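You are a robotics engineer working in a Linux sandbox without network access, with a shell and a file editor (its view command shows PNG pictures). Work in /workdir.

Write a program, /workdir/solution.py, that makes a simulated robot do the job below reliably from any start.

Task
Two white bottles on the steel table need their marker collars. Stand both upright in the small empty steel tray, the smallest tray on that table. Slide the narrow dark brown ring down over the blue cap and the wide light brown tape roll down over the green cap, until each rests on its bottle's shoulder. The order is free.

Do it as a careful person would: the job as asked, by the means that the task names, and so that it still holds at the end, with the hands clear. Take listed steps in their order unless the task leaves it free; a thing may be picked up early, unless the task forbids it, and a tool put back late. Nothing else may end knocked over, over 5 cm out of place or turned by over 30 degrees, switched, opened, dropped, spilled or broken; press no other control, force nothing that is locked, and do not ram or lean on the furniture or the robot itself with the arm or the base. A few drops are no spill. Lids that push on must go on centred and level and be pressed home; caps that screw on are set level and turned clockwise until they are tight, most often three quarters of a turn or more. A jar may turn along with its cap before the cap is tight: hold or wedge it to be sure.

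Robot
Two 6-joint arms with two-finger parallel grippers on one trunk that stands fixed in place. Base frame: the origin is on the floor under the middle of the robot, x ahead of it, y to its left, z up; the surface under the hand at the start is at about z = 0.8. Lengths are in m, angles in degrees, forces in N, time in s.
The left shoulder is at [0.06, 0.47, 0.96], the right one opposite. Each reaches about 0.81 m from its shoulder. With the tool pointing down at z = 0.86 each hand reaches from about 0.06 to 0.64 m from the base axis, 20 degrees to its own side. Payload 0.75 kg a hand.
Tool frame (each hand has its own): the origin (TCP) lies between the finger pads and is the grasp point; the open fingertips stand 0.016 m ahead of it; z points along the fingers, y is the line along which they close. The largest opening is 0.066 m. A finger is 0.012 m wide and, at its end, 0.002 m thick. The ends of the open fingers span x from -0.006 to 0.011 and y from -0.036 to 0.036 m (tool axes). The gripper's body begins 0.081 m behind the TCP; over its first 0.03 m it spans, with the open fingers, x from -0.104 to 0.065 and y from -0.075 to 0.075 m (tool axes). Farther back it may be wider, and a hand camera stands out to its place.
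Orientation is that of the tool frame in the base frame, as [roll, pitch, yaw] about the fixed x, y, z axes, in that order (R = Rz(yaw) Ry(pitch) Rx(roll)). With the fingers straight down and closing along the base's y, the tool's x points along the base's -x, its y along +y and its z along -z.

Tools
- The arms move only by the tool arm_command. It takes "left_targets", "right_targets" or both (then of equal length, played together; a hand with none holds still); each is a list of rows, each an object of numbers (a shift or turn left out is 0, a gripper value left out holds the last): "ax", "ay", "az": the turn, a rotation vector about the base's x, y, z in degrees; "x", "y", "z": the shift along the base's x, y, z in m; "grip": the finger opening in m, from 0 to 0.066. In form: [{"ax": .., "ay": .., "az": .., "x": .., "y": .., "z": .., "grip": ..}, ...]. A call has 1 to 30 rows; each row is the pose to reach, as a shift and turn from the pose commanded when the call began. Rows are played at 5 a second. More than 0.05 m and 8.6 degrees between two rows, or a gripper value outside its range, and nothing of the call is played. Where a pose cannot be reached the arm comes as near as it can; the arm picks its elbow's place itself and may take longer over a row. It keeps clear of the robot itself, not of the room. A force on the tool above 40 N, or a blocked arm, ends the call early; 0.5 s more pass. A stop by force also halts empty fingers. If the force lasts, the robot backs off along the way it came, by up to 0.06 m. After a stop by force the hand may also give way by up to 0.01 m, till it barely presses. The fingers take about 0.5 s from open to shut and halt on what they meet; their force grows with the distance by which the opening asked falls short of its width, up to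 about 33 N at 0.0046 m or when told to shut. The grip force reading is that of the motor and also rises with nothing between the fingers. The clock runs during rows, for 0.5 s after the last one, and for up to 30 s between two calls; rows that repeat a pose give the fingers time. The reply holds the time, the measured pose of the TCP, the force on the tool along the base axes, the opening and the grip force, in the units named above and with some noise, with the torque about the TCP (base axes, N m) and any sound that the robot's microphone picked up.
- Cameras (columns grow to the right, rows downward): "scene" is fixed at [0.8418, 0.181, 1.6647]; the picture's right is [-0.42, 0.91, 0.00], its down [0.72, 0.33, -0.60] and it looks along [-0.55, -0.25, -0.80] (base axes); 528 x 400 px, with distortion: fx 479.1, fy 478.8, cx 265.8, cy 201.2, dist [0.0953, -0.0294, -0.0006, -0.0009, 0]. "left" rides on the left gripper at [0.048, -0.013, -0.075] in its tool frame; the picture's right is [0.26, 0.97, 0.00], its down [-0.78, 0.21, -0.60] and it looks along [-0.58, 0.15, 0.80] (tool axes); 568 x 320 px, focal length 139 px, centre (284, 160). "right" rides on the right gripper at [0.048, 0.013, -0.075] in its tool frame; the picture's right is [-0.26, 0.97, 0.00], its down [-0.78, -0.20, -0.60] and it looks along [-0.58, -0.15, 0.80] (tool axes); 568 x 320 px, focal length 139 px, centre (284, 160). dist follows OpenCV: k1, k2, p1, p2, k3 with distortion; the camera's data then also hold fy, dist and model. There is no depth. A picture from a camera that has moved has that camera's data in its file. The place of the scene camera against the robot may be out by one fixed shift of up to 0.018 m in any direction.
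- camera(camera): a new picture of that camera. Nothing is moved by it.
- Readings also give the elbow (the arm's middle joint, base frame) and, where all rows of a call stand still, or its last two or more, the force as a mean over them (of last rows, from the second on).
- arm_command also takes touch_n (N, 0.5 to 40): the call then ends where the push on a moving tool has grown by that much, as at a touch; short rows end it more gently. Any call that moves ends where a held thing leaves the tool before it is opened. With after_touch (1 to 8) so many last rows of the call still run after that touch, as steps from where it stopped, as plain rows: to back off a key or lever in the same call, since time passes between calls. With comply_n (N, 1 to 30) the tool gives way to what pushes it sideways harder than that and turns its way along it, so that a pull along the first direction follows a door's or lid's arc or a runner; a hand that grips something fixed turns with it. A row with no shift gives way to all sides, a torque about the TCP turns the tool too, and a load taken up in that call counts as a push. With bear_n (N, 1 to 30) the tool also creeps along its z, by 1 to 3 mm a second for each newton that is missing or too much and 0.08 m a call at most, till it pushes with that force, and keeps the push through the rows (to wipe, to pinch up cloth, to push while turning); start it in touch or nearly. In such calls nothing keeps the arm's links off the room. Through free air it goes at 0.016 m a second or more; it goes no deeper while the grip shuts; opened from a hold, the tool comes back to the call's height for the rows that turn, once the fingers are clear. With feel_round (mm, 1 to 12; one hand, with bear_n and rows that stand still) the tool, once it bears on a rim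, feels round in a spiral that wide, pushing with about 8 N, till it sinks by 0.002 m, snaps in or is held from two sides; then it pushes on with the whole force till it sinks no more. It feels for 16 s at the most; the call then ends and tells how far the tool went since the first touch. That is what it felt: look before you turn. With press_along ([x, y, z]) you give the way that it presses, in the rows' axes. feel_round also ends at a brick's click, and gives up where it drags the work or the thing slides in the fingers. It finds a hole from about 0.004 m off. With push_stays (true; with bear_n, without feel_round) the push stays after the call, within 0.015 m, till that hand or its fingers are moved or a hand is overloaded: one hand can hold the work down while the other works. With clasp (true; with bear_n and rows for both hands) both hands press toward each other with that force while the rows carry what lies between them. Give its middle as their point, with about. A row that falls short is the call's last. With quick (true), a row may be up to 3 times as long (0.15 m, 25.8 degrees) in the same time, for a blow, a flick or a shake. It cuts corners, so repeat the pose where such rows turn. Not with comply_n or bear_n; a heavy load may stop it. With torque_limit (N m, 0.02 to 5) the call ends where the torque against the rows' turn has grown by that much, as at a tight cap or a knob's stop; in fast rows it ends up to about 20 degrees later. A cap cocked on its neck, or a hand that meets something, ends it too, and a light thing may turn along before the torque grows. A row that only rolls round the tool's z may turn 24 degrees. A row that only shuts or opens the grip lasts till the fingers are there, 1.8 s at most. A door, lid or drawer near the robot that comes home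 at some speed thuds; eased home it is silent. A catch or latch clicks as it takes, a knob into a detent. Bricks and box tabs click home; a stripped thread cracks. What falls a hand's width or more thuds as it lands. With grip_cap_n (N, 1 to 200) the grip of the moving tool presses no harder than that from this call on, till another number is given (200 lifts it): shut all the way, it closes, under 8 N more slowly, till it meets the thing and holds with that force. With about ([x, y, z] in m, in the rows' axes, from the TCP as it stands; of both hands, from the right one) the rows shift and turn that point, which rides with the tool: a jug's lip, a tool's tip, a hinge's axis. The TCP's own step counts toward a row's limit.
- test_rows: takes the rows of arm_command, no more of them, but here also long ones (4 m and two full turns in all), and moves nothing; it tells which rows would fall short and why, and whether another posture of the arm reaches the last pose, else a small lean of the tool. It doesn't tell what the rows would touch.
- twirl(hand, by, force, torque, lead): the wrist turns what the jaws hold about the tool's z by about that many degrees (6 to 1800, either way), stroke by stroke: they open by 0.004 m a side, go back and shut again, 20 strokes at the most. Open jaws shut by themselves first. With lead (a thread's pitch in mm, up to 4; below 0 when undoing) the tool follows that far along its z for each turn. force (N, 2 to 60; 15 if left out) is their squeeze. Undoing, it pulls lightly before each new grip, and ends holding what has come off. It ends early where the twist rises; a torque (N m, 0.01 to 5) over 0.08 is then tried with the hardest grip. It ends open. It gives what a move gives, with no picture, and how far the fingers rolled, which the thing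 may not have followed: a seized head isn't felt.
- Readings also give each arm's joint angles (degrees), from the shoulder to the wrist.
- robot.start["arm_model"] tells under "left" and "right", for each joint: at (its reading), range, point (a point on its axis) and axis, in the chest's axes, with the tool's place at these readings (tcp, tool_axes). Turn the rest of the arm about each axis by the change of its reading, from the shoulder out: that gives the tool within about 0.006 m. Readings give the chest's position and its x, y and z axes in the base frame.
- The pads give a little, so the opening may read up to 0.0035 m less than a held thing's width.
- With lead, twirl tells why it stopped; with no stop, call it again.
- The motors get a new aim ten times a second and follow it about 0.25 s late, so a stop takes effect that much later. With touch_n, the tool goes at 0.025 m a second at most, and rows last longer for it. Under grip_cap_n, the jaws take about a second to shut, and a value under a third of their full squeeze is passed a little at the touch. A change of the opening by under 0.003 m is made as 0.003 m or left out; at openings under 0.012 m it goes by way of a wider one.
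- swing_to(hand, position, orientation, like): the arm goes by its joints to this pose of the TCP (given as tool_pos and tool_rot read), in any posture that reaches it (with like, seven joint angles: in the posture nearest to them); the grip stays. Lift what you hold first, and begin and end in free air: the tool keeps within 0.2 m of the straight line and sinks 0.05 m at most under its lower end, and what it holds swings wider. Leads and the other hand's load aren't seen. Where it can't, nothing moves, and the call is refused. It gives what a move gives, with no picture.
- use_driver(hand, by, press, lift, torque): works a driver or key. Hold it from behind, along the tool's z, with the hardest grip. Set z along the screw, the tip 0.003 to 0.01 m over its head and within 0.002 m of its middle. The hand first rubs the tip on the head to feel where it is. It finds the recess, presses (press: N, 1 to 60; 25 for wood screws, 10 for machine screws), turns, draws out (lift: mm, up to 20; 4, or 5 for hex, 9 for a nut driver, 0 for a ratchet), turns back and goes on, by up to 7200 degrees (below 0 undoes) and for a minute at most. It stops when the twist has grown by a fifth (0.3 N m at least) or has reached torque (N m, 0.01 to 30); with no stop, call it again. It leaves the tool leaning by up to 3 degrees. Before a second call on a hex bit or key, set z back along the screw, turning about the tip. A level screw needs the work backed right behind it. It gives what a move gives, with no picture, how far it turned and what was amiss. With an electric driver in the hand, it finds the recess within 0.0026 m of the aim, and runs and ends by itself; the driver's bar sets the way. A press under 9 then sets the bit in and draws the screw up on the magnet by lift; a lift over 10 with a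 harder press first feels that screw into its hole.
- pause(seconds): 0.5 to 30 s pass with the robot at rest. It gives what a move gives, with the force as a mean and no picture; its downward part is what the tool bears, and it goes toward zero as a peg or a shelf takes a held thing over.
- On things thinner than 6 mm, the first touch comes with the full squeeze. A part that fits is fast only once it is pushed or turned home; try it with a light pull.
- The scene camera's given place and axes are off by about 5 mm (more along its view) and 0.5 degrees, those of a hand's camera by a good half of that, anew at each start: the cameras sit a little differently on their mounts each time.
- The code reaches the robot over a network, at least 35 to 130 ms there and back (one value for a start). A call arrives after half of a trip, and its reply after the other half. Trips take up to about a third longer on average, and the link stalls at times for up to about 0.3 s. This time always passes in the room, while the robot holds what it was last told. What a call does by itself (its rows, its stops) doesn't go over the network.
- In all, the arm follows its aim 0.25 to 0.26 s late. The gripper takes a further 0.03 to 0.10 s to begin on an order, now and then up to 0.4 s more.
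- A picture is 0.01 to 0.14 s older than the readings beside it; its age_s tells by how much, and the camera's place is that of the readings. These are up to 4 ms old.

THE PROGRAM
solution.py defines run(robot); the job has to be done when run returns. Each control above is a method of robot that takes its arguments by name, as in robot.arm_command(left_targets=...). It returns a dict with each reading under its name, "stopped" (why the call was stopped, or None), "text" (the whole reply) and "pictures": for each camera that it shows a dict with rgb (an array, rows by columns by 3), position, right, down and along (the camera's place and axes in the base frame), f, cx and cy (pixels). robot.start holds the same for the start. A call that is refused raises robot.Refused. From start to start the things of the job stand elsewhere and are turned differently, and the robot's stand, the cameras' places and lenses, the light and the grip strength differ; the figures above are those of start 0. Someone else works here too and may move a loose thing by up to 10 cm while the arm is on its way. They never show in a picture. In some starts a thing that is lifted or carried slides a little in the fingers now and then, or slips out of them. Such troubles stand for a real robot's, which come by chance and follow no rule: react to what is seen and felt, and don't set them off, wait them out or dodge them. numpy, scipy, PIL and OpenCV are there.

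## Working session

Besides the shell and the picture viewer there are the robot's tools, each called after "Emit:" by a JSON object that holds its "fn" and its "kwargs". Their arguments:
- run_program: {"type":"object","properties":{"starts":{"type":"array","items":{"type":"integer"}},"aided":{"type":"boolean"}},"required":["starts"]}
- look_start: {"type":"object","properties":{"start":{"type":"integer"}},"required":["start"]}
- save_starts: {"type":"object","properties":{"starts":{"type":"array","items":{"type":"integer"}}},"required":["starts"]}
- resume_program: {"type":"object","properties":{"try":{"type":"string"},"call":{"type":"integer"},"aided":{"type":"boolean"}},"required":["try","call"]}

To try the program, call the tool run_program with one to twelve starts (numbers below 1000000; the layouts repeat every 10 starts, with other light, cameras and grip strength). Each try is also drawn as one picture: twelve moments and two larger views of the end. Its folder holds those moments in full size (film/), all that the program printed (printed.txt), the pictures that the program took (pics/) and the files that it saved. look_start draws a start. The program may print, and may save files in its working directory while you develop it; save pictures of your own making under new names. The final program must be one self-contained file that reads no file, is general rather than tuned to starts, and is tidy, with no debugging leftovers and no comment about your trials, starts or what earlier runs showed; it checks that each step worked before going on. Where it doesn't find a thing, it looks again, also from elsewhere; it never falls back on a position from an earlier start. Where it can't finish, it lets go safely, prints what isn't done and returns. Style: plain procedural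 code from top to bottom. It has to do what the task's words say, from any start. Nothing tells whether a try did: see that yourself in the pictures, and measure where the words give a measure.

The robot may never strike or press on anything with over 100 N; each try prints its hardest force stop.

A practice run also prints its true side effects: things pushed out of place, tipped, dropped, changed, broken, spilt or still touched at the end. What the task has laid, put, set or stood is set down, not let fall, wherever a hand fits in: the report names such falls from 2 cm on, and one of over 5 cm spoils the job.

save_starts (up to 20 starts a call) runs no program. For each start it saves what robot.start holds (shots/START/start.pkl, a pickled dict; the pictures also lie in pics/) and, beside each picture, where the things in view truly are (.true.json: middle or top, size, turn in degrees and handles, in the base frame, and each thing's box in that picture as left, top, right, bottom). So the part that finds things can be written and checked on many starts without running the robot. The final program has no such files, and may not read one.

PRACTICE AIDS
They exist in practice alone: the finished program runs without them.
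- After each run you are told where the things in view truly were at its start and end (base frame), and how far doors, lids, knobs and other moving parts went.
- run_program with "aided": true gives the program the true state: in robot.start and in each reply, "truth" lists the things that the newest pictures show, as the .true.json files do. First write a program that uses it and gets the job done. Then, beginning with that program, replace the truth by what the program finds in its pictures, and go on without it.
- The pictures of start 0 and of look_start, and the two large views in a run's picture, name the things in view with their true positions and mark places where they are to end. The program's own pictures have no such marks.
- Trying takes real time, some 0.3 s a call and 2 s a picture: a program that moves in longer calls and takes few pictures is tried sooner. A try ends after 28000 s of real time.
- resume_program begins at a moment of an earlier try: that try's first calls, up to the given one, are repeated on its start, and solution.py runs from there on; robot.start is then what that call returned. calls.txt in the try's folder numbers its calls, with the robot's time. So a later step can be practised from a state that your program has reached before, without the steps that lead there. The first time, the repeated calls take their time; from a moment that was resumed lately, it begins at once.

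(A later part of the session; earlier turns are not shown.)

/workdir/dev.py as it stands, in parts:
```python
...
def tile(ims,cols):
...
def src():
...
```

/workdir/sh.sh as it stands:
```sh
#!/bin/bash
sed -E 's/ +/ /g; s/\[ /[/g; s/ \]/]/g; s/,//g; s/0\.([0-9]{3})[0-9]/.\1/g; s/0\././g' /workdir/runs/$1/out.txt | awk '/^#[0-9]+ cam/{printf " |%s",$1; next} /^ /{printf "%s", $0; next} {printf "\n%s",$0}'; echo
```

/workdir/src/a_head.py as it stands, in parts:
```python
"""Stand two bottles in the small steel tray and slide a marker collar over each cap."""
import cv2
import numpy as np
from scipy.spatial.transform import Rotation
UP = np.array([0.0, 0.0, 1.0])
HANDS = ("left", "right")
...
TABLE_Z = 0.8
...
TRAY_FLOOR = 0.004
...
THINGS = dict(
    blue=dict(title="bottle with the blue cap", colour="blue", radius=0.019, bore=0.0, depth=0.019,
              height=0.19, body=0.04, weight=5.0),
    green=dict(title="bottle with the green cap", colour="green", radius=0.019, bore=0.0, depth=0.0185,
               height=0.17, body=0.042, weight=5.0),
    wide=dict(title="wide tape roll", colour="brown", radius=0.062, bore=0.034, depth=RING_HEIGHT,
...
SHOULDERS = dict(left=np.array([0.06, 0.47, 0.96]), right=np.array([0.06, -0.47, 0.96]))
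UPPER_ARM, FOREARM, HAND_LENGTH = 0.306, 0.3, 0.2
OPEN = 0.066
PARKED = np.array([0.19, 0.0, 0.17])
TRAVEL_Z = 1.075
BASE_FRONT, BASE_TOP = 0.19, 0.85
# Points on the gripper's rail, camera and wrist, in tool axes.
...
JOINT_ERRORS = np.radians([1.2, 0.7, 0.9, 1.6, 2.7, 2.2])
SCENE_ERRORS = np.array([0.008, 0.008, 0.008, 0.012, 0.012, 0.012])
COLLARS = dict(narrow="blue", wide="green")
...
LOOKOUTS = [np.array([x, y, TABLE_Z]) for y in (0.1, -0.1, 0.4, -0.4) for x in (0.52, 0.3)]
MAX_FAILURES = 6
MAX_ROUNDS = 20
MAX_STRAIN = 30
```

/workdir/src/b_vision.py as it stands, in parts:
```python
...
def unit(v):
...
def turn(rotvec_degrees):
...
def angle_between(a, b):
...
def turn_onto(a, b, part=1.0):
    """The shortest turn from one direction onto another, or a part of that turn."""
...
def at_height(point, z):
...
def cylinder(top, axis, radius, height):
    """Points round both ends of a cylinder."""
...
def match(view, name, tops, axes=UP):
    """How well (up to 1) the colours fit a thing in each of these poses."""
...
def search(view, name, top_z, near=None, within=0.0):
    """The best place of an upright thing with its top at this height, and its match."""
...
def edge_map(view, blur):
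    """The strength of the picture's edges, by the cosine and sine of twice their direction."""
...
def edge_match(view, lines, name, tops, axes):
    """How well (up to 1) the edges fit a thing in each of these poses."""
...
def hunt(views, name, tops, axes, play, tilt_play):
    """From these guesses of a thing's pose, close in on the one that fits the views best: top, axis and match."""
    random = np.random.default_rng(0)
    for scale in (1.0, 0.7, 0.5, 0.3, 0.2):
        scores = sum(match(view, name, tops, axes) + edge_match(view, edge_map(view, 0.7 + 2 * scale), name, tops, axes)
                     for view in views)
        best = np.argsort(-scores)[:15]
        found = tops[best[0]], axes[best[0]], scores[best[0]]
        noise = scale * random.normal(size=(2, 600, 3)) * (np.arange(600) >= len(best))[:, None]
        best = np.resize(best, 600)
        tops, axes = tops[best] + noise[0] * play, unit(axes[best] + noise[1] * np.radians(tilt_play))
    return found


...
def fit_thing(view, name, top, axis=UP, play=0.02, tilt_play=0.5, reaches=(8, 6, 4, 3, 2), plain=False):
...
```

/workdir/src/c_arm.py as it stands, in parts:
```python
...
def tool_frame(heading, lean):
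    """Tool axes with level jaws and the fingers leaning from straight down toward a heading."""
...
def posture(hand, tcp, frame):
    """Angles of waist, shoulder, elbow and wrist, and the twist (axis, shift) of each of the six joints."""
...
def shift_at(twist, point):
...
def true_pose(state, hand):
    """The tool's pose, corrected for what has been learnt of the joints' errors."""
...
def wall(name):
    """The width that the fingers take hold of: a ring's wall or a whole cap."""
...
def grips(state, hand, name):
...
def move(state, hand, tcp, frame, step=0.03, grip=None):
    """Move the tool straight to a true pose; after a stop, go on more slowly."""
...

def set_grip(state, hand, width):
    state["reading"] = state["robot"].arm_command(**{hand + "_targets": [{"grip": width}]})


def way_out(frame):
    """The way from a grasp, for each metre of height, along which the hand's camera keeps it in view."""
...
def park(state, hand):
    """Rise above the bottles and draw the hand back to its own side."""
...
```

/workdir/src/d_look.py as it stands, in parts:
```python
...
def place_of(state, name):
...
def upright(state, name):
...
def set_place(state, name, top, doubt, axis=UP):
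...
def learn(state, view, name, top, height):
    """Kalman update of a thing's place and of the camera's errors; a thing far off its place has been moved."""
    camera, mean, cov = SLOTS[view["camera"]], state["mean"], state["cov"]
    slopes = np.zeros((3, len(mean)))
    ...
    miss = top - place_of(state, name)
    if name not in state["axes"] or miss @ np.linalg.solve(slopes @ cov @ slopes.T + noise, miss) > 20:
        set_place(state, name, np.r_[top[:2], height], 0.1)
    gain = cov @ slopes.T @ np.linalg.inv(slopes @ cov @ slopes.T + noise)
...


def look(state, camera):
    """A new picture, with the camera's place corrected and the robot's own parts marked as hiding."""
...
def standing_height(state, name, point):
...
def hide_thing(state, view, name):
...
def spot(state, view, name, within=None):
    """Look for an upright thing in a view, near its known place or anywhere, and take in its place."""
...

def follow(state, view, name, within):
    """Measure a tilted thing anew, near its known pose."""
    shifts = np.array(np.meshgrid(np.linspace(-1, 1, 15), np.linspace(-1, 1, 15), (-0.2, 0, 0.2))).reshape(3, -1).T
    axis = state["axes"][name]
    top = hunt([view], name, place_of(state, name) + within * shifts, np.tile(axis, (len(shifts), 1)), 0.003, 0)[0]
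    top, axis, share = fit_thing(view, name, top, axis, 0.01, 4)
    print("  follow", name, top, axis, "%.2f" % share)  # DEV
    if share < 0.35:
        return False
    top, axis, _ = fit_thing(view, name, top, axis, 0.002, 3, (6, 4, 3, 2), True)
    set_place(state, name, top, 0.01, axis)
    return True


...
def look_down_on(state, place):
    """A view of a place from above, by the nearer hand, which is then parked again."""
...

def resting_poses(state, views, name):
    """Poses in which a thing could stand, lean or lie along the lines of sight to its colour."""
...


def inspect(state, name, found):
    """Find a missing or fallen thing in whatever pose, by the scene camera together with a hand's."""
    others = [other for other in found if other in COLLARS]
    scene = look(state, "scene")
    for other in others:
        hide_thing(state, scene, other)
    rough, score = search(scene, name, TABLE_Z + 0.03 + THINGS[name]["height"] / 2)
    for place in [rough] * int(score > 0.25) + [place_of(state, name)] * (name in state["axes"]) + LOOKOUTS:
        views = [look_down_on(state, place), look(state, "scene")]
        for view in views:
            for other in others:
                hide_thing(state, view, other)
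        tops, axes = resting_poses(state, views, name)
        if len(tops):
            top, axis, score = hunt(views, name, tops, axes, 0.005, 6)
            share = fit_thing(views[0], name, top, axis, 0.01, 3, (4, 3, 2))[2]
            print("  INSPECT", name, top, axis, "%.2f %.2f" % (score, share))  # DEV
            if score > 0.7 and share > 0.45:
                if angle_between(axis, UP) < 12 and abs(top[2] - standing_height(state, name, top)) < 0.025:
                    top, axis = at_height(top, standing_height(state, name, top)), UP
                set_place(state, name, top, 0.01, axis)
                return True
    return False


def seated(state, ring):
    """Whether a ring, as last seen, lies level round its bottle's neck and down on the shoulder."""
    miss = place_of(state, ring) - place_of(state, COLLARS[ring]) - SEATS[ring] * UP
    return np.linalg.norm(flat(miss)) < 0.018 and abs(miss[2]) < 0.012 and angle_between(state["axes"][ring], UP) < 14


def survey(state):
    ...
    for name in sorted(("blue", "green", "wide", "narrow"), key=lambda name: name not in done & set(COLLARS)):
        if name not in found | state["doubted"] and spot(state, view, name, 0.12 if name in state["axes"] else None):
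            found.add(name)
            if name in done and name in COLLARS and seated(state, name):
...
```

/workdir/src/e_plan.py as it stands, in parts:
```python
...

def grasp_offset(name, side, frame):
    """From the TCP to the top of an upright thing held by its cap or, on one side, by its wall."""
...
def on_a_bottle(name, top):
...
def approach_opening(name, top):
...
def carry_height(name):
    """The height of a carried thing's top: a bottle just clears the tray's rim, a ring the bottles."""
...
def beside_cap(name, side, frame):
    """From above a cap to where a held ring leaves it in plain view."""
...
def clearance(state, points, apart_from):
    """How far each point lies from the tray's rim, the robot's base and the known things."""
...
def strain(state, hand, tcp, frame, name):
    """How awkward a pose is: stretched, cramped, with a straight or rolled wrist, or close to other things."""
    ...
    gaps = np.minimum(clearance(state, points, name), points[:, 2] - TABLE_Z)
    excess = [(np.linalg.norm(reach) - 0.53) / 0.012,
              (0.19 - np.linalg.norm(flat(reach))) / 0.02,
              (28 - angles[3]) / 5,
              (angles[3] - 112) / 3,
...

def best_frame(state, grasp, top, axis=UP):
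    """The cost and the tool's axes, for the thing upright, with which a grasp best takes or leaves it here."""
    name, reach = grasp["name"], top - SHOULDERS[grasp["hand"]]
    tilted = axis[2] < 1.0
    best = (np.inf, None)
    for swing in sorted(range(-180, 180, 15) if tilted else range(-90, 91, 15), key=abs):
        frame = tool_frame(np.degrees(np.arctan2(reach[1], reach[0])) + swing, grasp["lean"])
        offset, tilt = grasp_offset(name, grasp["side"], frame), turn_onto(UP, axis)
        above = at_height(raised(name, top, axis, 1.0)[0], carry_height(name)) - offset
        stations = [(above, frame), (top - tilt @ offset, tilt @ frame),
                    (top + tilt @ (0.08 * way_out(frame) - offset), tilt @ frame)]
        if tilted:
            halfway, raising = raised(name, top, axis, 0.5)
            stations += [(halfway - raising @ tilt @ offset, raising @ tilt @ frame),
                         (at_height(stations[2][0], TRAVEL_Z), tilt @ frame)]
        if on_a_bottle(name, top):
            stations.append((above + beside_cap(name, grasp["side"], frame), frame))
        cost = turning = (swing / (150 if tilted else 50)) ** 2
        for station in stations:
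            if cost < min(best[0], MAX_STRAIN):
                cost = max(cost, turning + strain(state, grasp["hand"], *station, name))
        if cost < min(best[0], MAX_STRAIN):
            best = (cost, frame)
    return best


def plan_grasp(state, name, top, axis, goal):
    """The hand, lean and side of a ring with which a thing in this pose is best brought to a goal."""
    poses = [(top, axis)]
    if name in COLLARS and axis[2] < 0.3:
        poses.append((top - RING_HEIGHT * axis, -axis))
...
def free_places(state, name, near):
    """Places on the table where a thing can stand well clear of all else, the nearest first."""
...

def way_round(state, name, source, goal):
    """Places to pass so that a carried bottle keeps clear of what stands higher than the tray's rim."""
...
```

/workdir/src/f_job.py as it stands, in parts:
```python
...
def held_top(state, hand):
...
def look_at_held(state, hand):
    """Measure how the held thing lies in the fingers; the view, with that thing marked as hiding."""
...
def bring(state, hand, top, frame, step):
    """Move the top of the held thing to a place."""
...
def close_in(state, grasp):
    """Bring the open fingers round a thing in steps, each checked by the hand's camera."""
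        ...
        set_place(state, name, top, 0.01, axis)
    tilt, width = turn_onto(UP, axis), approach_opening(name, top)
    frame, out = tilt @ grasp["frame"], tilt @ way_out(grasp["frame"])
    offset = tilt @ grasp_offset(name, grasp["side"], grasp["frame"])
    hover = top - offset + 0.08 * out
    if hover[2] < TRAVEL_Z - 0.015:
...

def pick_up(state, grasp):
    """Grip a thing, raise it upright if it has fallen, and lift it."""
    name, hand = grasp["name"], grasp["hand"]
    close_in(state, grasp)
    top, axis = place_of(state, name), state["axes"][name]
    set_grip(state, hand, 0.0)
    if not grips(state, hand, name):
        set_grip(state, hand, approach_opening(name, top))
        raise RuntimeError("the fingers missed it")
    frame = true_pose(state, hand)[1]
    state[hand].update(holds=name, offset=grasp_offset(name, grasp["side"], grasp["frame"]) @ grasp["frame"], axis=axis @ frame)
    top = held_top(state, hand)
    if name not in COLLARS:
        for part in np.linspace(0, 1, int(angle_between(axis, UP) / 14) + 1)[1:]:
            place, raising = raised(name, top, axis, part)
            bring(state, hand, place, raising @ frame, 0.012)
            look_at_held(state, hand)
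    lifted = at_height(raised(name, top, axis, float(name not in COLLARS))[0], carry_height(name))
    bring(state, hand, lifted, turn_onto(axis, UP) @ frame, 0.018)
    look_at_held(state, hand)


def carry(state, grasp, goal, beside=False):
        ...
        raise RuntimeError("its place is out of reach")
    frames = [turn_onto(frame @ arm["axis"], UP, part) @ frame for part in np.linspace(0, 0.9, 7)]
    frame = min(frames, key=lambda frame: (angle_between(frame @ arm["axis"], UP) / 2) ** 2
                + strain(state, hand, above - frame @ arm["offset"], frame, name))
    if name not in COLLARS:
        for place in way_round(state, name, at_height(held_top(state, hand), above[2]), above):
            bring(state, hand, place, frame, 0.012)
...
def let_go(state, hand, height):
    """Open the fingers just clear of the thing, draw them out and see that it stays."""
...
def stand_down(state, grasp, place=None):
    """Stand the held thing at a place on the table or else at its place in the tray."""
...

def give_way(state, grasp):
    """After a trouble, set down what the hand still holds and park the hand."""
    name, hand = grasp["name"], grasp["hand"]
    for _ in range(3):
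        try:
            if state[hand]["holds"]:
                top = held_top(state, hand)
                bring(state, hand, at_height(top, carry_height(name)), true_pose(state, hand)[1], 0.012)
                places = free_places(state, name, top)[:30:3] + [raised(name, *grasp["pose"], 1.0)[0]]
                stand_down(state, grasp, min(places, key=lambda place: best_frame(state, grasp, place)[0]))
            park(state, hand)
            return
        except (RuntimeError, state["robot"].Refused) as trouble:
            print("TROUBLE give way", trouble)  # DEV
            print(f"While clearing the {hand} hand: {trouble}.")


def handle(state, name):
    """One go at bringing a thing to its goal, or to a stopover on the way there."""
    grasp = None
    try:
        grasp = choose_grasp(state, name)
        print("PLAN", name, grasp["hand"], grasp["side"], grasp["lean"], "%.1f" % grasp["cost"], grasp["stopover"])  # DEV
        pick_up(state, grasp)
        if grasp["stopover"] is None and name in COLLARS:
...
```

```bash
cd /workdir && cat > an8.py <<'E'
from dev import *
exec(src())
np.set_printoptions(precision=2,suppress=True,linewidth=200)
rows=pickle.load(open('force.pkl','rb'))
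for x in rows:
    ang,tw=posture(x['h'],x['tcp'],x['fr']); w=x['tcp']-.2*x['fr'][:,2]
    x['t']=shift_at(tw[:3],w)@(x['W'][:3]+[0,0,x['load']]); x['d']=ang-posture(x['h'],*x['p0'])[0]; x['D']=np.linalg.norm(w-SHOULDERS[x['h']]); x['m']=tw[3:,:3]@x['W'][3:]
    x['line']=unit(w-SHOULDERS[x['h']])@x['W'][:3]
ok=[x for x in rows if not x['stop'] and not (x['run']=='013_start21' and 44<x['i']<84)]
for load in (0,2,5):
    for lo,hi in ((15,28),(28,36),(36,42),(42,48),(48,55),(55,62),(62,70),(70,85),(85,140)):
        R=[x for x in ok if x['load']==load and lo<x['ang'][2]<=hi and x['tcp'][2]>1.0-.2*(load==0)]
        if len(R)>1:
            T=np.array([x['t'] for x in R]); F=np.array([np.linalg.norm(x['W'][:3]) for x in R]); Ln=np.array([x['line'] for x in R])
            print(load,lo,hi,'D %.3f'%np.mean([x['D'] for x in R]),len(R),T.min(0),T.max(0),'F',np.percentile(F,[50,90,100]).round(),'line',Ln.min().round(),Ln.max().round())
for x in ok:
    if x['load']==5 and x['ang'][2]<56 and x['tcp'][2]>.99 and 'start21' not in x['run'] and '012' not in x['run']: print(x['run'],x['i'],x['ang'].round(),x['d'].round(),'%.0f'%np.linalg.norm(x['W'][:3]),x['t'],x['m'])
E
export OMP_NUM_THREADS=1 OPENBLAS_NUM_THREADS=1; python3 an8.py
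```

```text
0 28 36 D 0.581 2 [-0.07  4.1  -0.72] [0.49 4.26 2.7 ] F [23. 34. 37.] line -7.0 36.0
0 36 42 D 0.573 5 [-0.33 -1.99 -1.4 ] [0.46 4.19 2.22] F [29. 31. 32.] line -26.0 31.0
0 42 48 D 0.558 13 [-0.57 -1.88 -1.57] [0.96 4.11 2.37] F [25. 30. 30.] line -28.0 29.0
0 48 55 D 0.544 38 [-1.26 -4.87 -3.95] [0.65 3.9  2.86] F [22. 27. 28.] line -28.0 27.0
0 55 62 D 0.528 108 [-0.92 -4.18 -3.58] [1.07 4.58 3.13] F [10. 23. 28.] line -22.0 27.0
0 62 70 D 0.508 215 [-0.99 -5.64 -5.57] [1.5  4.42 3.23] F [ 9. 20. 23.] line -19.0 22.0
0 70 85 D 0.473 168 [-1.25 -6.51 -5.  ] [1.18 4.43 3.12] F [11. 18. 21.] line -18.0 20.0
0 85 140 D 0.377 716 [-1.04 -3.57 -2.74] [0.92 3.91 3.18] F [ 9. 14. 18.] line -17.0 16.0
2 28 36 D 0.578 2 [-0.45 -2.21  1.84] [ 0.14 -2.18  1.84] F [33. 33. 33.] line -33.0 -33.0
2 36 42 D 0.569 6 [-0.68 -2.15 -1.58] [1.38 3.99 2.14] F [30. 33. 35.] line -31.0 33.0
2 42 48 D 0.559 14 [-0.54 -2.53 -1.38] [0.91 4.84 2.66] F [30. 32. 32.] line -31.0 30.0
2 48 55 D 0.544 24 [-0.53 -2.13 -2.15] [0.65 4.59 2.88] F [25. 30. 33.] line -28.0 31.0
2 55 62 D 0.529 22 [-0.54 -2.66 -2.16] [0.41 4.29 2.84] F [23. 26. 28.] line -25.0 26.0
2 62 70 D 0.510 7 [-0.44 -2.16 -2.55] [0.7  3.93 2.44] F [20. 24. 25.] line -20.0 24.0
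2 70 85 D 0.466 9 [-0.23 -2.59 -2.04] [0.49 4.04 2.96] F [12. 12. 12.] line -8.0 3.0
2 85 140 D 0.387 17 [-0.42  2.54  2.37] [0.39 3.96 3.28] F [12. 13. 13.] line -10.0 -5.0
5 15 28 D 0.595 4 [-0.12 -2.19 -1.3 ] [0.26 4.99 1.08] F [34. 39. 40.] line -40.0 31.0
5 28 36 D 0.584 3 [0.03 4.15 2.9 ] [0.09 6.47 3.36] F [17. 18. 18.] line -14.0 -3.0
5 36 42 D 0.572 2 [-0.3  -2.15 -1.26] [-0.12  4.81  2.09] F [35. 36. 36.] line -33.0 34.0
5 48 55 D 0.541 12 [-0.8  -3.39  1.31] [0.62 5.36 2.75] F [28. 29. 29.] line -29.0 -2.0
5 55 62 D 0.529 33 [-0.62 -2.59 -2.15] [0.82 5.47 3.04] F [26. 29. 30.] line -30.0 23.0
5 62 70 D 0.510 17 [-1.05 -3.33 -2.69] [0.41 4.87 2.92] F [24. 27. 28.] line -26.0 24.0
5 70 85 D 0.474 21 [-0.32 -2.61 -2.27] [0.66 4.96 3.31] F [18. 23. 25.] line -24.0 21.0
5 85 140 D 0.389 43 [-0.69  2.69 -1.98] [0.88 4.36 3.48] F [15. 17. 19.] line -11.0 14.0
010_start11 16 [ 49. -38.  39.  34.] [ 28.  39. -61. -22.] 33 [-0.12 -2.15  2.09] [-0.31  0.1   0.07]
010_start12 61 [ 41. -51.  56.  42.] [ -8.  15. -23.  -4.] 26 [-0.13 -2.59  2.08] [-0.3   0.12  0.07]
010_start2 61 [ 35. -52.  55.  43.] [-30.  18. -26.   5.] 27 [-0.09 -2.07  2.4 ] [-0.3  -0.03 -0.01]
010_start3 32 [ 46. -51.  56.  45.] [ 13.  32. -44.   8.] 28 [-0.35 -2.24  2.62] [-0.39 -0.1  -0.05]
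010_start3 55 [-39. -56.  55.  60.] [-36.  51. -58. -11.] 29 [ 0.26 -1.84  2.75] [-0.3  -0.13 -0.04]
010_start7 39 [-53. -48.  51.  38.] [-27.  26. -38.  -6.] 28 [ 0.62 -2.25  2.29] [-0.3  -0.02 -0.03]
010_start8 37 [ 57. -54.  55.  48.] [ -0.  -1. -10.  11.] 15 [-0.2   5.47  2.77] [-0.39  0.02  0.01]
011_start1 16 [ 55. -41.  51.  24.] [-11.  26. -42. -51.] 24 [ 0.21 -3.39  1.31] [ 0.42 -0.05 -0.06]
011_start8 35 [ 57. -54.  55.  48.] [ -0.  -1. -11.  11.] 14 [-0.43  5.22  2.56] [-0.37 -0.01 -0.01]
013_start13 39 [-37. -56.  55.  62.] [-30.  54. -60.  -2.] 29 [ 0.33 -1.91  2.73] [-0.33 -0.12 -0.03]
013_start14 16 [ 52. -48.  54.  38.] [  9.  30. -45.  -3.] 28 [-0.42 -2.58  2.38] [-0.33 -0.08 -0.04]
013_start15 37 [-49. -51.  52.  45.] [ 17.  52. -63.  -6.] 29 [-0.54 -1.93  2.66] [-0.4   0.05  0.04]
013_start16 16 [ 38. -55.  56.  70.] [ 19.  22. -29.   9.] 29 [ 0.43 -1.75  2.86] [-0.39 -0.11 -0.01]
013_start16 37 [-44. -50.  54.  39.] [ 20.  49. -62. -10.] 28 [-0.8  -1.99  2.6 ] [-0.32  0.05  0.01]
013_start17 37 [-48. -47.  52.  38.] [-23.  27. -41.  -4.] 28 [-0.03 -2.35  2.25] [-0.32 -0.1  -0.08]
013_start18 37 [ 58. -54.  55.  48.] [ -0.  -1. -10.  11.] 15 [0.28 5.36 2.74] [-0.41  0.05  0.03]
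013_start20 37 [-46. -56.  55.  61.] [-11.  23. -31.  10.] 27 [-0.09 -1.97  2.56] [-0.44 -0.01  0.01]
013_start22 35 [-40. -55.  56.  48.] [  0.  -1. -11.  12.] 14 [-0.42  4.96  2.59] [-0.34  0.07  0.05]
013_start22 58 [ 40. -50.  55.  42.] [-18.  11. -16.   7.] 25 [-0.47 -2.21  2.15] [-0.29  0.12  0.07]
013_start24 16 [ 51. -49.  56.  38.] [  9.  28. -42.  -4.] 28 [-0.62 -2.25  2.55] [-0.46 -0.14 -0.09]
```

```bash
cd /workdir && grep -h PLAN runs/013_start*/out.txt | sort | awk '{printf "%s %s %s %s %s; ",$2,$3,$4,$5,$6}'; echo; ./sh.sh 013_start16 | tail -22 | cut -c1-250; cat > an9.py <<'E'
from dev import *
import re,sys
exec(src())
TR={0:(.5,-.003,90),1:(.536,.136,100),2:(.611,-.17,89),3:(.528,.05,79),4:(.527,.072,97.5),5:(.5,-.071,90),6:(.532,-.065,80),7:(.5,-.126,90),8:(.506,-.175,87),9:(.506,.059,87)}
for n in ('green','blue'):
  out=[]
  for f in sorted(glob.glob(sys.argv[1]+'/out.txt')):
    s=int(re.search(r'start(\d+)',f).group(1)); t=TR[s%10]; m=re.findall(r'TRUE %s \[(.*?)\]'%n,open(f).read())
    p=np.array(eval(m[-1])); q=(p-[t[0],t[1],0])@turn([0,0,t[2]])
    if abs(q[0])<.15: out.append(q[:2]*1000)
  out=np.array(out); print(n,len(out),out.mean(0),out.std(0),out.min(0),out.max(0))
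E
python3 an9.py 'runs/01[013]*'
```

```text
blue left 0 20 0.0; blue left 0 20 0.0; blue left 0 25 0.1; blue left 0 25 0.1; blue left 0 25 0.1; blue left 0 30 0.3; blue left 0 30 1.1; blue left 0 30 1.1; blue left 0 30 1.1; blue left 0 30 1.2; blue left 0 40 12.6; blue left 0 45 1.9; blue left 0 50 2.3; blue left 0 55 3.2; blue right 0 40 0.9; blue right 0 50 1.8; green left 0 65 9.5; green right 0 15 0.0; green right 0 15 0.0; green right 0 20 0.0; green right 0 20 0.0; green right 0 20 11.3; green right 0 30 0.2; green right 0 30 0.2; green right 0 30 31.8; green right 0 40 0.8; green right 0 40 0.9; green right 0 45 1.4; green right 0 50 2.2; green right 0 50 2.4; green right 0 55 23.0; green right 0 55 24.1; green right 0 65 12.1; narrow left -1 20 1.2; narrow left -1 25 0.8; narrow left -1 25 0.8; narrow left -1 25 0.8; narrow left -1 30 1.4; narrow left -1 30 1.4; narrow left -1 30 2.0; narrow left -1 45 10.0; narrow right -1 30 2.4; narrow right 1 30 1.8; narrow right 1 35 6.0; narrow right 1 35 8.6; narrow right 1 45 11.1; wide right -1 35 8.7; wide right 1 15 0.1; wide right 1 15 0.2; wide right 1 15 0.2; wide right 1 20 0.5; wide right 1 20 0.6; wide right 1 20 0.7; wide right 1 25 1.4; wide right 1 25 1.4; wide right 1 30 1.4; wide right 1 30 2.6; wide right 1 40 8.6; wide right 1 40 8.9; wide right 1 40 9.0; wide right 1 45 12.4; wide right 1 45 8.3; 
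#82 r t=103 n=6 [.504 -.176 1.0268] F9 w .037  |#83 spot right wide [.489 -.13 .978] .97 .69 2
#84 r t=104 n=3 [.493 -.186 1.0756] F10 w .037 
#85 r t=107 n=10 [.248 -.467 1.1346] F12 w .066  |#86 spot scene wide [.488 -.127 .978] .81 .97 2 spot scene blue [.511 .012 .994] .98 .96 1 spot scene narrow [.263 .042 .848] .90 .61 0 tray scene [.537 -.069] 81.0 .65
ROUND ['blue' 'green' 'narrow' 'tray' 'wide'] ['narrow']
PLAN narrow left -1 45 1.0 None
#87 l t=112 n=17 [.307 .108 1.0761] F14 w .066 
#88 l t=114 n=6 [.308 .103 .928] F7 w .039  |#89 spot left narrow [.264 .042 .851] .94 .83 2
#90 l t=115 n=4 [.307 .069 .882] F13 w .039  |#91 spot left narrow [.263 .043 .849] .96 .88 2
#92 l t=116 n=4 [.308 .044 .848] F16 w .039  |#93 spot left narrow [.263 .043 .849] .63 .57 2
#94 l t=118 n=1 [.308 .043 .848] F10 w .008  TRUE narrow [.266 .048 .825] tilt 2 yaw 36.0
#95 l t=120 n=12 [.302 .044 1.0605] F9 w .005  TRUE narrow [.26 .032 1.04] tilt 20 yaw 55.0 |#96 held narrow slid [1. 1. -3.] 20 [.265 .043 1.064] tilt 20 .81
#97 l t=124 n=10 [.482 -.006 1.0524] F19 w .005  TRUE narrow [.457 -.042 1.032] tilt 4 yaw 104.0 |#98 held narrow slid [. . .] 0 [.457 -.041 1.056] tilt 4 .86 spot left blue [.513 .01 .995] .94 .93 2
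#99 l t=126 n=6 [.537 .045 1.059] F21 w .005  TRUE narrow [.513 .01 1.039] tilt 5 yaw 105.0
#100 l t=127 n=2 [.537 .046 1.0479] F39 w .005  TRUE narrow [.512 .01 1.028] tilt 5 yaw 105.0
#101 l t=128 n=5 [.536 .043 1.0127] F37 w .004  TRUE narrow [.511 .007 .992] tilt 11 yaw 106.0 |#102 held narrow slid [2. -. -.] 6 [.51 .009 1.016] tilt 11 .88
#103 l t=130 n=4 [.538 .046 .991] F29 w .004  TRUE blue [.518 .005 .9] tilt 3 yaw 8.0 TRUE narrow [.514 .009 .971] tilt 11 yaw 106.0 |#104 held narrow slid [-. . .] 0 [.512 .012 .995] tilt 11 .87
#105 l t=131 n=1 [.538 .046 .990] F30 w .013  TRUE blue [.515 .008 .899] tilt 0 yaw 8.0 TRUE narrow [.513 .009 .967] tilt 3 yaw 109.0
#106 l t=133 n=6 [.516 .061 1.0479] F8 w .013  |#107 spot left narrow [.514 .009 .99] .56 .72 3
#108 l t=134 n=2 [.507 .067 1.0739] F10 w .013 
#109 l t=137 n=13 [.243 .464 1.1334] F12 w .066  |#110 spot scene wide [.488 -.128 .978] .97 .99 2 spot scene narrow [.512 .013 .991] .85 .79 2 tray scene [.537 -.07] 81.0 .64
ROUND ['blue' 'green' 'narrow' 'tray' 'wide'] []
Both bottles stand in the tray with their collars on.
green 25 [-68.5  39.7] [ 8.6 30.2] [-98.4  18.9] [-55.  184.9]
blue 25 [70.1 34.4] [5.4 4.4] [58.  29.4] [82.  47.8]
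```

```bash
cd /workdir && cp -r src src_v2 && cat > ed1.py <<'E'
import re
def sub(f,a,b):
    s=open('src/'+f).read(); assert s.count(a)==1,(f,a,s.count(a)); open('src/'+f,'w').write(s.replace(a,b))
def fn(f,name,new):
    s=open('src/'+f).read(); m=re.search(r'^def %s\(.*?(?=^def |\Z)'%name,s,re.S|re.M); assert m,name
    tail='\n\n' if m.end()<len(s) else ''
    open('src/'+f,'w').write(s[:m.start()]+(new.strip('\n')+'\n'+tail if new else '')+s[m.end():])
E
cat > e.py <<'E'
from ed1 import *
fn('b_vision.py','hunt','''
def settle(view, name, tops, axes, step):
    """Shift each of these poses of a thing sideways to where it fits the view best: the tops and their match."""
    around = np.array([(x, y, 0.0) for x in (0, -1, 1) for y in (0, -1, 1)])[:, None]
    for scale, blur in ((1.0, 3.0), (0.45, 2.0), (0.2, 1.3)):
        lines, tried = edge_map(view, blur), tops + scale * step * around
        scores = np.array([match(view, name, shifted, axes) + edge_match(view, lines, name, shifted, axes)
                           for shifted in tried])
        tops = tried[scores.argmax(axis=0), np.arange(len(tops))]
    return tops, scores.max(axis=0)
''')
sub('c_arm.py','''def set_grip(state, hand, width):
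    state["reading"] = state["robot"].arm_command(**{hand + "_targets": [{"grip": width}]})''','''def set_grip(state, hand, width, force=FULL_GRIP):
    state["reading"] = state["robot"].arm_command(grip_cap_n=force, **{hand + "_targets": [{"grip": width}]})''')
sub('a_head.py','OPEN = 0.066\n','OPEN = 0.066\n# Limits on the grip (N): none, and one under which a bottle swivels between the pads.\nFULL_GRIP, SWIVEL_GRIP = 200, 9\n')
sub('d_look.py','''    if name not in state["axes"] or miss @ np.linalg.solve(slopes @ cov @ slopes.T + noise, miss) > 20:
''','''    surprise = miss @ np.linalg.solve(slopes @ cov @ slopes.T + noise, miss)
    if name not in state["axes"] or surprise > 20:
''')
fn('d_look.py','follow','''
def follow(state, view, name, within):
    """Measure a tilted thing anew, near its known pose."""
    tops = place_of(state, name) + np.linspace(-0.4, 0.4, 5)[:, None] * within * UP
    tops, scores = settle(view, name, tops, np.tile(state["axes"][name], (len(tops), 1)), within / 2.5)
    top, axis, share = fit_thing(view, name, tops[scores.argmax()], state["axes"][name], 0.01, 1)
    print("  follow", name, top, axis, "%.2f %.2f" % (scores.max(), share))  # DEV
    if share < 0.35:
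        return False
    top, axis, _ = fit_thing(view, name, top, axis, 0.002, 2, (6, 4, 3, 2), True)
    set_place(state, name, top, 0.02, axis)
    return True
''')
fn('d_look.py','resting_poses','''
def resting_poses(name):
    """The axes with which a thing can stand, lean or lie, and for each the height of its coloured part's middle."""
    thing = THINGS[name]
    if name in COLLARS:
        tilts, headings, lifts = np.arange(0, 91, 15), np.arange(0, 360, 15), np.arange(0, 0.17, 0.02)
    else:
        tilts, headings, lifts = np.arange(0, 121, 7.5), np.arange(0, 360, 5), 0.0
    tilts, headings, lifts = (grid.ravel() for grid in np.meshgrid(np.radians(tilts), np.radians(headings), lifts))
    axes = np.column_stack([np.sin(tilts) * np.cos(headings), np.sin(tilts) * np.sin(headings), np.cos(tilts)])
    heights = thing["body"] * np.sin(tilts) + (thing["height"] - thing["depth"] / 2) * np.cos(tilts)
    return axes, TABLE_Z + TRAY_FLOOR / 2 + np.maximum(heights, 0.02) + lifts


def find_pose(views, name):
    """The resting pose of a thing that fits all views best, as placed by the first: its top, axis and match."""
    thing, (axes, heights) = THINGS[name], resting_poses(name)
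    first, total = None, 0.1 * (axes[:, 2] == 1.0)
    for view in views:
        hits = [search(view, name, z + thing["depth"] / 2) for z in np.linspace(heights.min(), heights.max(), 4)]
        top, score = max(hits, key=lambda hit: hit[1])
        if score < 0.15:
            break
        sight = top - thing["depth"] / 2 * UP - view["position"]
        middles = view["position"] + np.outer((heights - view["position"][2]) / sight[2], sight)
        tops, scores = settle(view, name, middles + thing["depth"] / 2 * axes, axes, thing["radius"] / 4)
        first = tops if first is None else first
        total += np.maximum(scores - np.sum((tops - first) ** 2, axis=1) / 0.07 ** 2, 0.0)
    if first is None:
        return None, None, 0.0
    return first[total.argmax()], axes[total.argmax()], total.max()
''')
fn('d_look.py','inspect','''
def inspect(state, name, found):
    """Find a missing or fallen thing in whatever pose, by a hand's camera together with the scene camera."""
    others = [other for other in found if other in COLLARS]
    scene = look(state, "scene")
    for other in others:
        hide_thing(state, scene, other)
    rough, score = search(scene, name, TABLE_Z + 0.03 + THINGS[name]["height"] / 2)
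    for place in [rough] * int(score > 0.25) + [place_of(state, name)] * (name in state["axes"]) + LOOKOUTS:
        views = [look_down_on(state, place), look(state, "scene")]
        for view in views:
            for other in others:
                hide_thing(state, view, other)
        top, axis, score = find_pose(views, name)
        if score < 0.8:
            continue
        print("  POSE", name, top, axis, "%.2f" % score)  # DEV
        top, axis, share = fit_thing(views[0], name, top, axis, 0.006, 3 if name in COLLARS else 1, (4, 3, 2))
        print("  INSPECT", name, top - axis * THINGS[name]["height"] / 2, axis, "%.2f" % share)  # DEV
        if share > 0.45:
            set_place(state, name, top, 0.05, axis)
            if angle_between(axis, UP) < 10:
                if abs(top[2] - standing_height(state, name, top)) < 0.025:
                    top = at_height(top, standing_height(state, name, top))
                set_place(state, name, top, 0.05)
                for view in views:
                    spot(state, view, name, 0.04)
            return True
    return False
''')
sub('d_look.py','''        if name not in found | state["doubted"] and spot(state, view, name, 0.12 if name in state["axes"] else None):
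''','''        known = name in state["axes"]
        if name in found | state["doubted"] or known and not upright(state, name):
            continue
        if spot(state, view, name, 0.03 if known else None):
''')
fn('e_plan.py','grasp_offset','''
def grasp_offset(grasp, frame, axis):
    """From the TCP to the top of a thing held by its cap or, on one side, by its wall."""
    thing = THINGS[grasp["name"]]
    return 0.005 * frame[:, 2] + grasp["side"] * (thing["radius"] + thing["bore"]) / 2 * frame[:, 1] + 0.01 * axis
''')
fn('e_plan.py','raised','''
def way_in(frame, axis):
    """The side from which the fingers come to a thing."""
    return way_out(frame) if axis[2] == 1.0 else -frame[:, 2]


def jaws_across(frame, axis):
    """These tool axes, rolled the shorter way till the jaws close square to an axis."""
    across = np.cross(frame[:, 2], axis)
    across = unit(across * np.sign(across @ frame[:, 1]) + 0.05 * frame[:, 1])
    return np.column_stack([np.cross(across, frame[:, 2]), across, frame[:, 2]])


def raising(grasp, last_frame, top, axis):
    """Tool poses that raise a thing about its lowest edge: a ring turns with the hand, a bottle swivels in it."""
    thing, frame, poses = THINGS[grasp["name"]], last_frame, []
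    edge = top - thing["height"] * axis + thing["body"] * unit(np.cross(axis, np.cross(axis, UP)))
    for part in np.linspace(1, 0, int(np.ceil(angle_between(axis, UP) / 16)) + 1):
        lift = turn_onto(axis, UP, part)
        frame = turn_onto(UP, lift @ axis) @ last_frame if thing["bore"] else jaws_across(frame, lift @ axis)
        poses.insert(0, (edge + lift @ (top - edge) - grasp_offset(grasp, frame, lift @ axis), frame))
    return poses
''')
sub('e_plan.py','''    excess = [(np.linalg.norm(reach) - 0.53) / 0.012,
''','''    weight = THINGS[name]["weight"]
    excess = [(np.linalg.norm(reach) - 0.53) / 0.012,
              (np.linalg.norm(reach) - 0.577 + 0.0055 * weight) / 0.003,
''')
sub('e_plan.py','(28 - angles[3]) / 5,','(26 + 1.8 * weight - angles[3]) / 2.5,')
fn('e_plan.py','best_frame','''
def best_frame(state, grasp, top, axis=UP):
    """The cost and the tool's axes, for the thing upright, with which a grasp best takes or leaves it here."""
    name, reach = grasp["name"], top - SHOULDERS[grasp["hand"]]
    tilted, outward = axis[2] < 1.0, np.degrees(np.arctan2(reach[1], reach[0]))
    swings = np.arange(-90, 91, 15)
    if tilted:
        swings = np.arange(-180, 180, 15) + (np.degrees(np.arctan2(axis[1], axis[0])) - outward) % 15
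    best = (np.inf, None)
    for swing in sorted(swings, key=abs):
        frame = tool_frame(outward + swing, grasp["lean"])
        over_body = max(frame[:, 2] @ axis - 0.25, 0.0) * (name not in COLLARS)
        cost = turning = (swing / (150 if tilted else 50)) ** 2 + (over_body / 0.05) ** 2
        if cost >= min(best[0], MAX_STRAIN):
            continue
        poses = raising(grasp, frame, top, axis)
        above = at_height(poses[-1][0], carry_height(name) - grasp_offset(grasp, frame, UP)[2])
        hover = poses[0][0] + 0.08 * way_in(poses[0][1], axis)
        stations = [(above, frame), (hover, poses[0][1])] + poses
        if tilted:
            stations.append((at_height(hover, TRAVEL_Z), poses[0][1]))
        if on_a_bottle(name, top):
            stations.append((above + beside_cap(name, grasp["side"], frame), frame))
        for station in stations:
            if cost < min(best[0], MAX_STRAIN):
                cost = max(cost, turning + strain(state, grasp["hand"], *station, name))
        if cost < min(best[0], MAX_STRAIN):
            best = (cost, frame)
    return best
''')
fn('e_plan.py','way_round','''
def way_round(state, hand, frame, source, goal):
    """A place to pass, if any is needed, so that a carried bottle keeps clear of the other things."""
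    name = state[hand]["holds"]
    foot = cylinder(-THINGS[name]["height"] * UP, UP, THINGS[name]["body"] + 0.03, 0.0)
    best = (np.inf, [])
    for shift in sorted(np.linspace(-0.2, 0.2, 11), key=abs):
        for part in (0.5, 0.25, 0.75, 0.0, 1.0):
            via = source + part * (goal - source) + shift * unit(np.cross(goal - source, UP))
            cost = 20 * abs(shift) + strain(state, hand, via - frame @ state[hand]["offset"], frame, name) / 3
            for end in (source, goal):
                swept = (np.linspace(via, end, 20)[:, None] + foot).reshape(-1, 3)
                overlap = np.maximum(-clearance(state, swept, name), 0).reshape(20, -1).max(axis=1)
                cost += np.mean((overlap / 0.001) ** 2) * np.linalg.norm(via - end)
            if cost < best[0]:
                best = (cost, [via] if abs(shift) > 0.01 else [])
    return best[1]
''')
sub('f_job.py','''    tilt, width = turn_onto(UP, axis), approach_opening(name, top)
    frame, out = tilt @ grasp["frame"], tilt @ way_out(grasp["frame"])
    offset = tilt @ grasp_offset(name, grasp["side"], grasp["frame"])
''','''    frame = raising(grasp, grasp["frame"], top, axis)[0][1]
    offset, out, width = grasp_offset(grasp, frame, axis), way_in(frame, axis), approach_opening(name, top)
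''')
fn('f_job.py','pick_up','''
def pick_up(state, grasp):
    """Grip a thing, raise it upright if it has fallen, and lift it."""
    name, hand = grasp["name"], grasp["hand"]
    close_in(state, grasp)
    swivels = name not in COLLARS and not upright(state, name)
    set_grip(state, hand, 0.0, SWIVEL_GRIP if swivels else FULL_GRIP)
    if not grips(state, hand, name):
        set_grip(state, hand, approach_opening(name, place_of(state, name)))
        raise RuntimeError("the fingers missed it")
    frame = grasp["frame"]
    state[hand].update(holds=name, offset=grasp_offset(grasp, frame, UP) @ frame, axis=UP @ frame)
    if swivels:
        for pose in raising(grasp, frame, place_of(state, name), grasp["pose"][1])[1:]:
            move(state, hand, *pose, 0.01)
            look(state, hand)  # DEV
        set_grip(state, hand, 0.0)
    elif upright(state, name):
        frame = true_pose(state, hand)[1]
    bring(state, hand, at_height(held_top(state, hand), carry_height(name)), frame, 0.018)
    look_at_held(state, hand)
''')
sub('f_job.py','''    frames = [turn_onto(frame @ arm["axis"], UP, part) @ frame for part in np.linspace(0, 0.9, 7)]
    frame = min(frames, key=lambda frame: (angle_between(frame @ arm["axis"], UP) / 2) ** 2
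                + strain(state, hand, above - frame @ arm["offset"], frame, name))
''','''    options = []
    for swing in (0, -15, 15, -30, 30):
        for part in np.linspace(0, 0.9, 7):
            option = turn(swing * UP) @ turn_onto(frame @ arm["axis"], UP, part) @ frame
            cost = max(strain(state, hand, top - option @ arm["offset"], option, name) for top in (above, goal))
            options.append((cost + (swing / 15) ** 2 + (angle_between(option @ arm["axis"], UP) / 2) ** 2, option))
    frame = min(options, key=lambda option: option[0])[1]
''')
sub('f_job.py','way_round(state, name, at_height','way_round(state, hand, frame, at_height')
fn('f_job.py','give_way','''
def give_way(state, grasp):
    """Set down what the hand still holds, at a free place or else right below, and park the hand."""
    name, hand = grasp["name"], grasp["hand"]
    for attempt in range(5):
        try:
            if state[hand]["holds"]:
                top, frame = held_top(state, hand), true_pose(state, hand)[1]
                places = free_places(state, name, top)[:30:3]
                if places and attempt < 2:
                    bring(state, hand, at_height(top, carry_height(name)), frame, 0.012)
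                    stand_down(state, grasp, min(places, key=lambda place: best_frame(state, grasp, place)[0]))
                else:
                    with suppress(RuntimeError):
                        bring(state, hand, at_height(top, standing_height(state, name, top)), frame, 0.006)
                    if state[hand]["holds"]:
                        let_go(state, hand, standing_height(state, name, top))
            park(state, hand)
            return
        except (RuntimeError, state["robot"].Refused) as trouble:
            print("TROUBLE give way", trouble)  # DEV
            print(f"While clearing the {hand} hand: {trouble}.")
    raise RuntimeError(f"the {hand} hand cannot be parked")
''')
sub('a_head.py','import cv2\n','from contextlib import suppress\n\nimport cv2\n')
fn('f_job.py','run','''
def work(state):
    """Look at the table and handle the next thing, till nothing more can be done."""
    for hand in HANDS:
        park(state, hand)
        look(state, hand)
    for rounds_left in range(MAX_ROUNDS, -1, -1):
        found = survey(state)
        ready = [name for name in ("green", "blue", "wide", "narrow")
                 if name in found - state["done"] and state["failures"][name] < MAX_FAILURES
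                 and (COLLARS[name] in state["done"] if name in COLLARS else "tray" in found)]
        print("ROUND", sorted(found), ready)  # DEV
        if not ready or not rounds_left:
            return
        if state["table_from"] is None:
            state["table_from"] = min(place_of(state, name)[0] for name in found)
        handle(state, min(ready, key=lambda name: state["failures"][name] // 3))


def run(robot):
    state = dict(robot=robot, reading=robot.start, axes={}, tray_yaw=0.0, table_from=None, done=set(), doubted=set(),
                 failures=dict.fromkeys(THINGS, 0), mean=np.zeros(33),
                 cov=np.diag(np.r_[JOINT_ERRORS, JOINT_ERRORS, SCENE_ERRORS, np.ones(15)] ** 2))
    for hand in HANDS:
        state[hand] = dict(play=np.zeros(4), load=0.0, holds=None, mount=None)
    try:
        work(state)
    except (RuntimeError, robot.Refused) as trouble:
        print(f"Giving up: {trouble}.")
    undone = [THINGS[name]["title"] for name in THINGS if name not in state["done"]]
    print("Not done: " + ", ".join(undone) + "." if undone else "Both bottles stand in the tray with their collars on.")
''')
E
python3 e.py && sed -i 's/^            return f$/&/' wrap.py && cat >> wrap.py <<'E'
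_survey=survey
def survey(state):
    if state['robot'].start['time']>1 and not state['axes']: state['doubted']|=set(_DOUBT)
    return _survey(state)
_DOUBT=['green']
E
./mk.sh
```

```text
1218 solution.py
```

Emit:
{"fn": "resume_program", "kwargs": {"try": "010_start1", "call": 20, "aided": true}}

```text
start 1: the program ran to its end; ended at 265 s after 184 calls; force stops 3, the hardest at 40 N; side effects: none; picture: runs/014_start1/film.png
truly, at the start (base frame, m): saline bottle middle [0.414, 0.379, 0.895], turned -87.0 degrees; steel tray top [0.536, 0.136, 0.804], turned 100.0 degrees; nearly spent tape roll middle [0.253, 0.389, 0.824], turned 84.0 degrees; peptone bottle middle [0.39, -0.173, 0.885], turned -79.0 degrees; spare tape roll middle [0.269, 0.083, 0.824], turned 100.0 degrees; steel freezing tray middle [0.536, 0.136, 0.821], turned 100.0 degrees
truly, at the end (base frame, m): saline bottle middle [0.49, 0.197, 0.899], turned -105.0 degrees; steel tray top [0.536, 0.136, 0.804], turned 100.0 degrees; nearly spent tape roll middle [0.489, 0.199, 0.967], turned 120.0 degrees; peptone bottle middle [0.519, 0.055, 0.889], turned 58.0 degrees; spare tape roll middle [0.516, 0.057, 0.954], turned 53.0 degrees
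#27 l t=55 n=4 [0.3673, 0.2101, 0.99] F4 w 0.0123 stopped in row 4 (left hand): the held thing left the tool;
TROUBLE green it slipped out of the fingers
#45 l t=80 n=4 [0.3813, 0.1908, 0.9682] F5 w 0.0312 stopped in row 4 (left hand): the held thing left the tool
TROUBLE green it slipped out of the fingers
#115 l t=166 n=7 [0.5519, 0.0829, 1.0441] F37 w 0.0262 stopped in row 3 (left hand): the force on the tool pas
#116 l t=167 n=12 [0.547, 0.0779, 1.0482] F37 w 0.0262 stopped in row 3 (left hand): the force on the tool pas
#117 l t=168 n=22 [0.5435, 0.0758, 1.0528] F27 w 0.0262 stopped in ro
```

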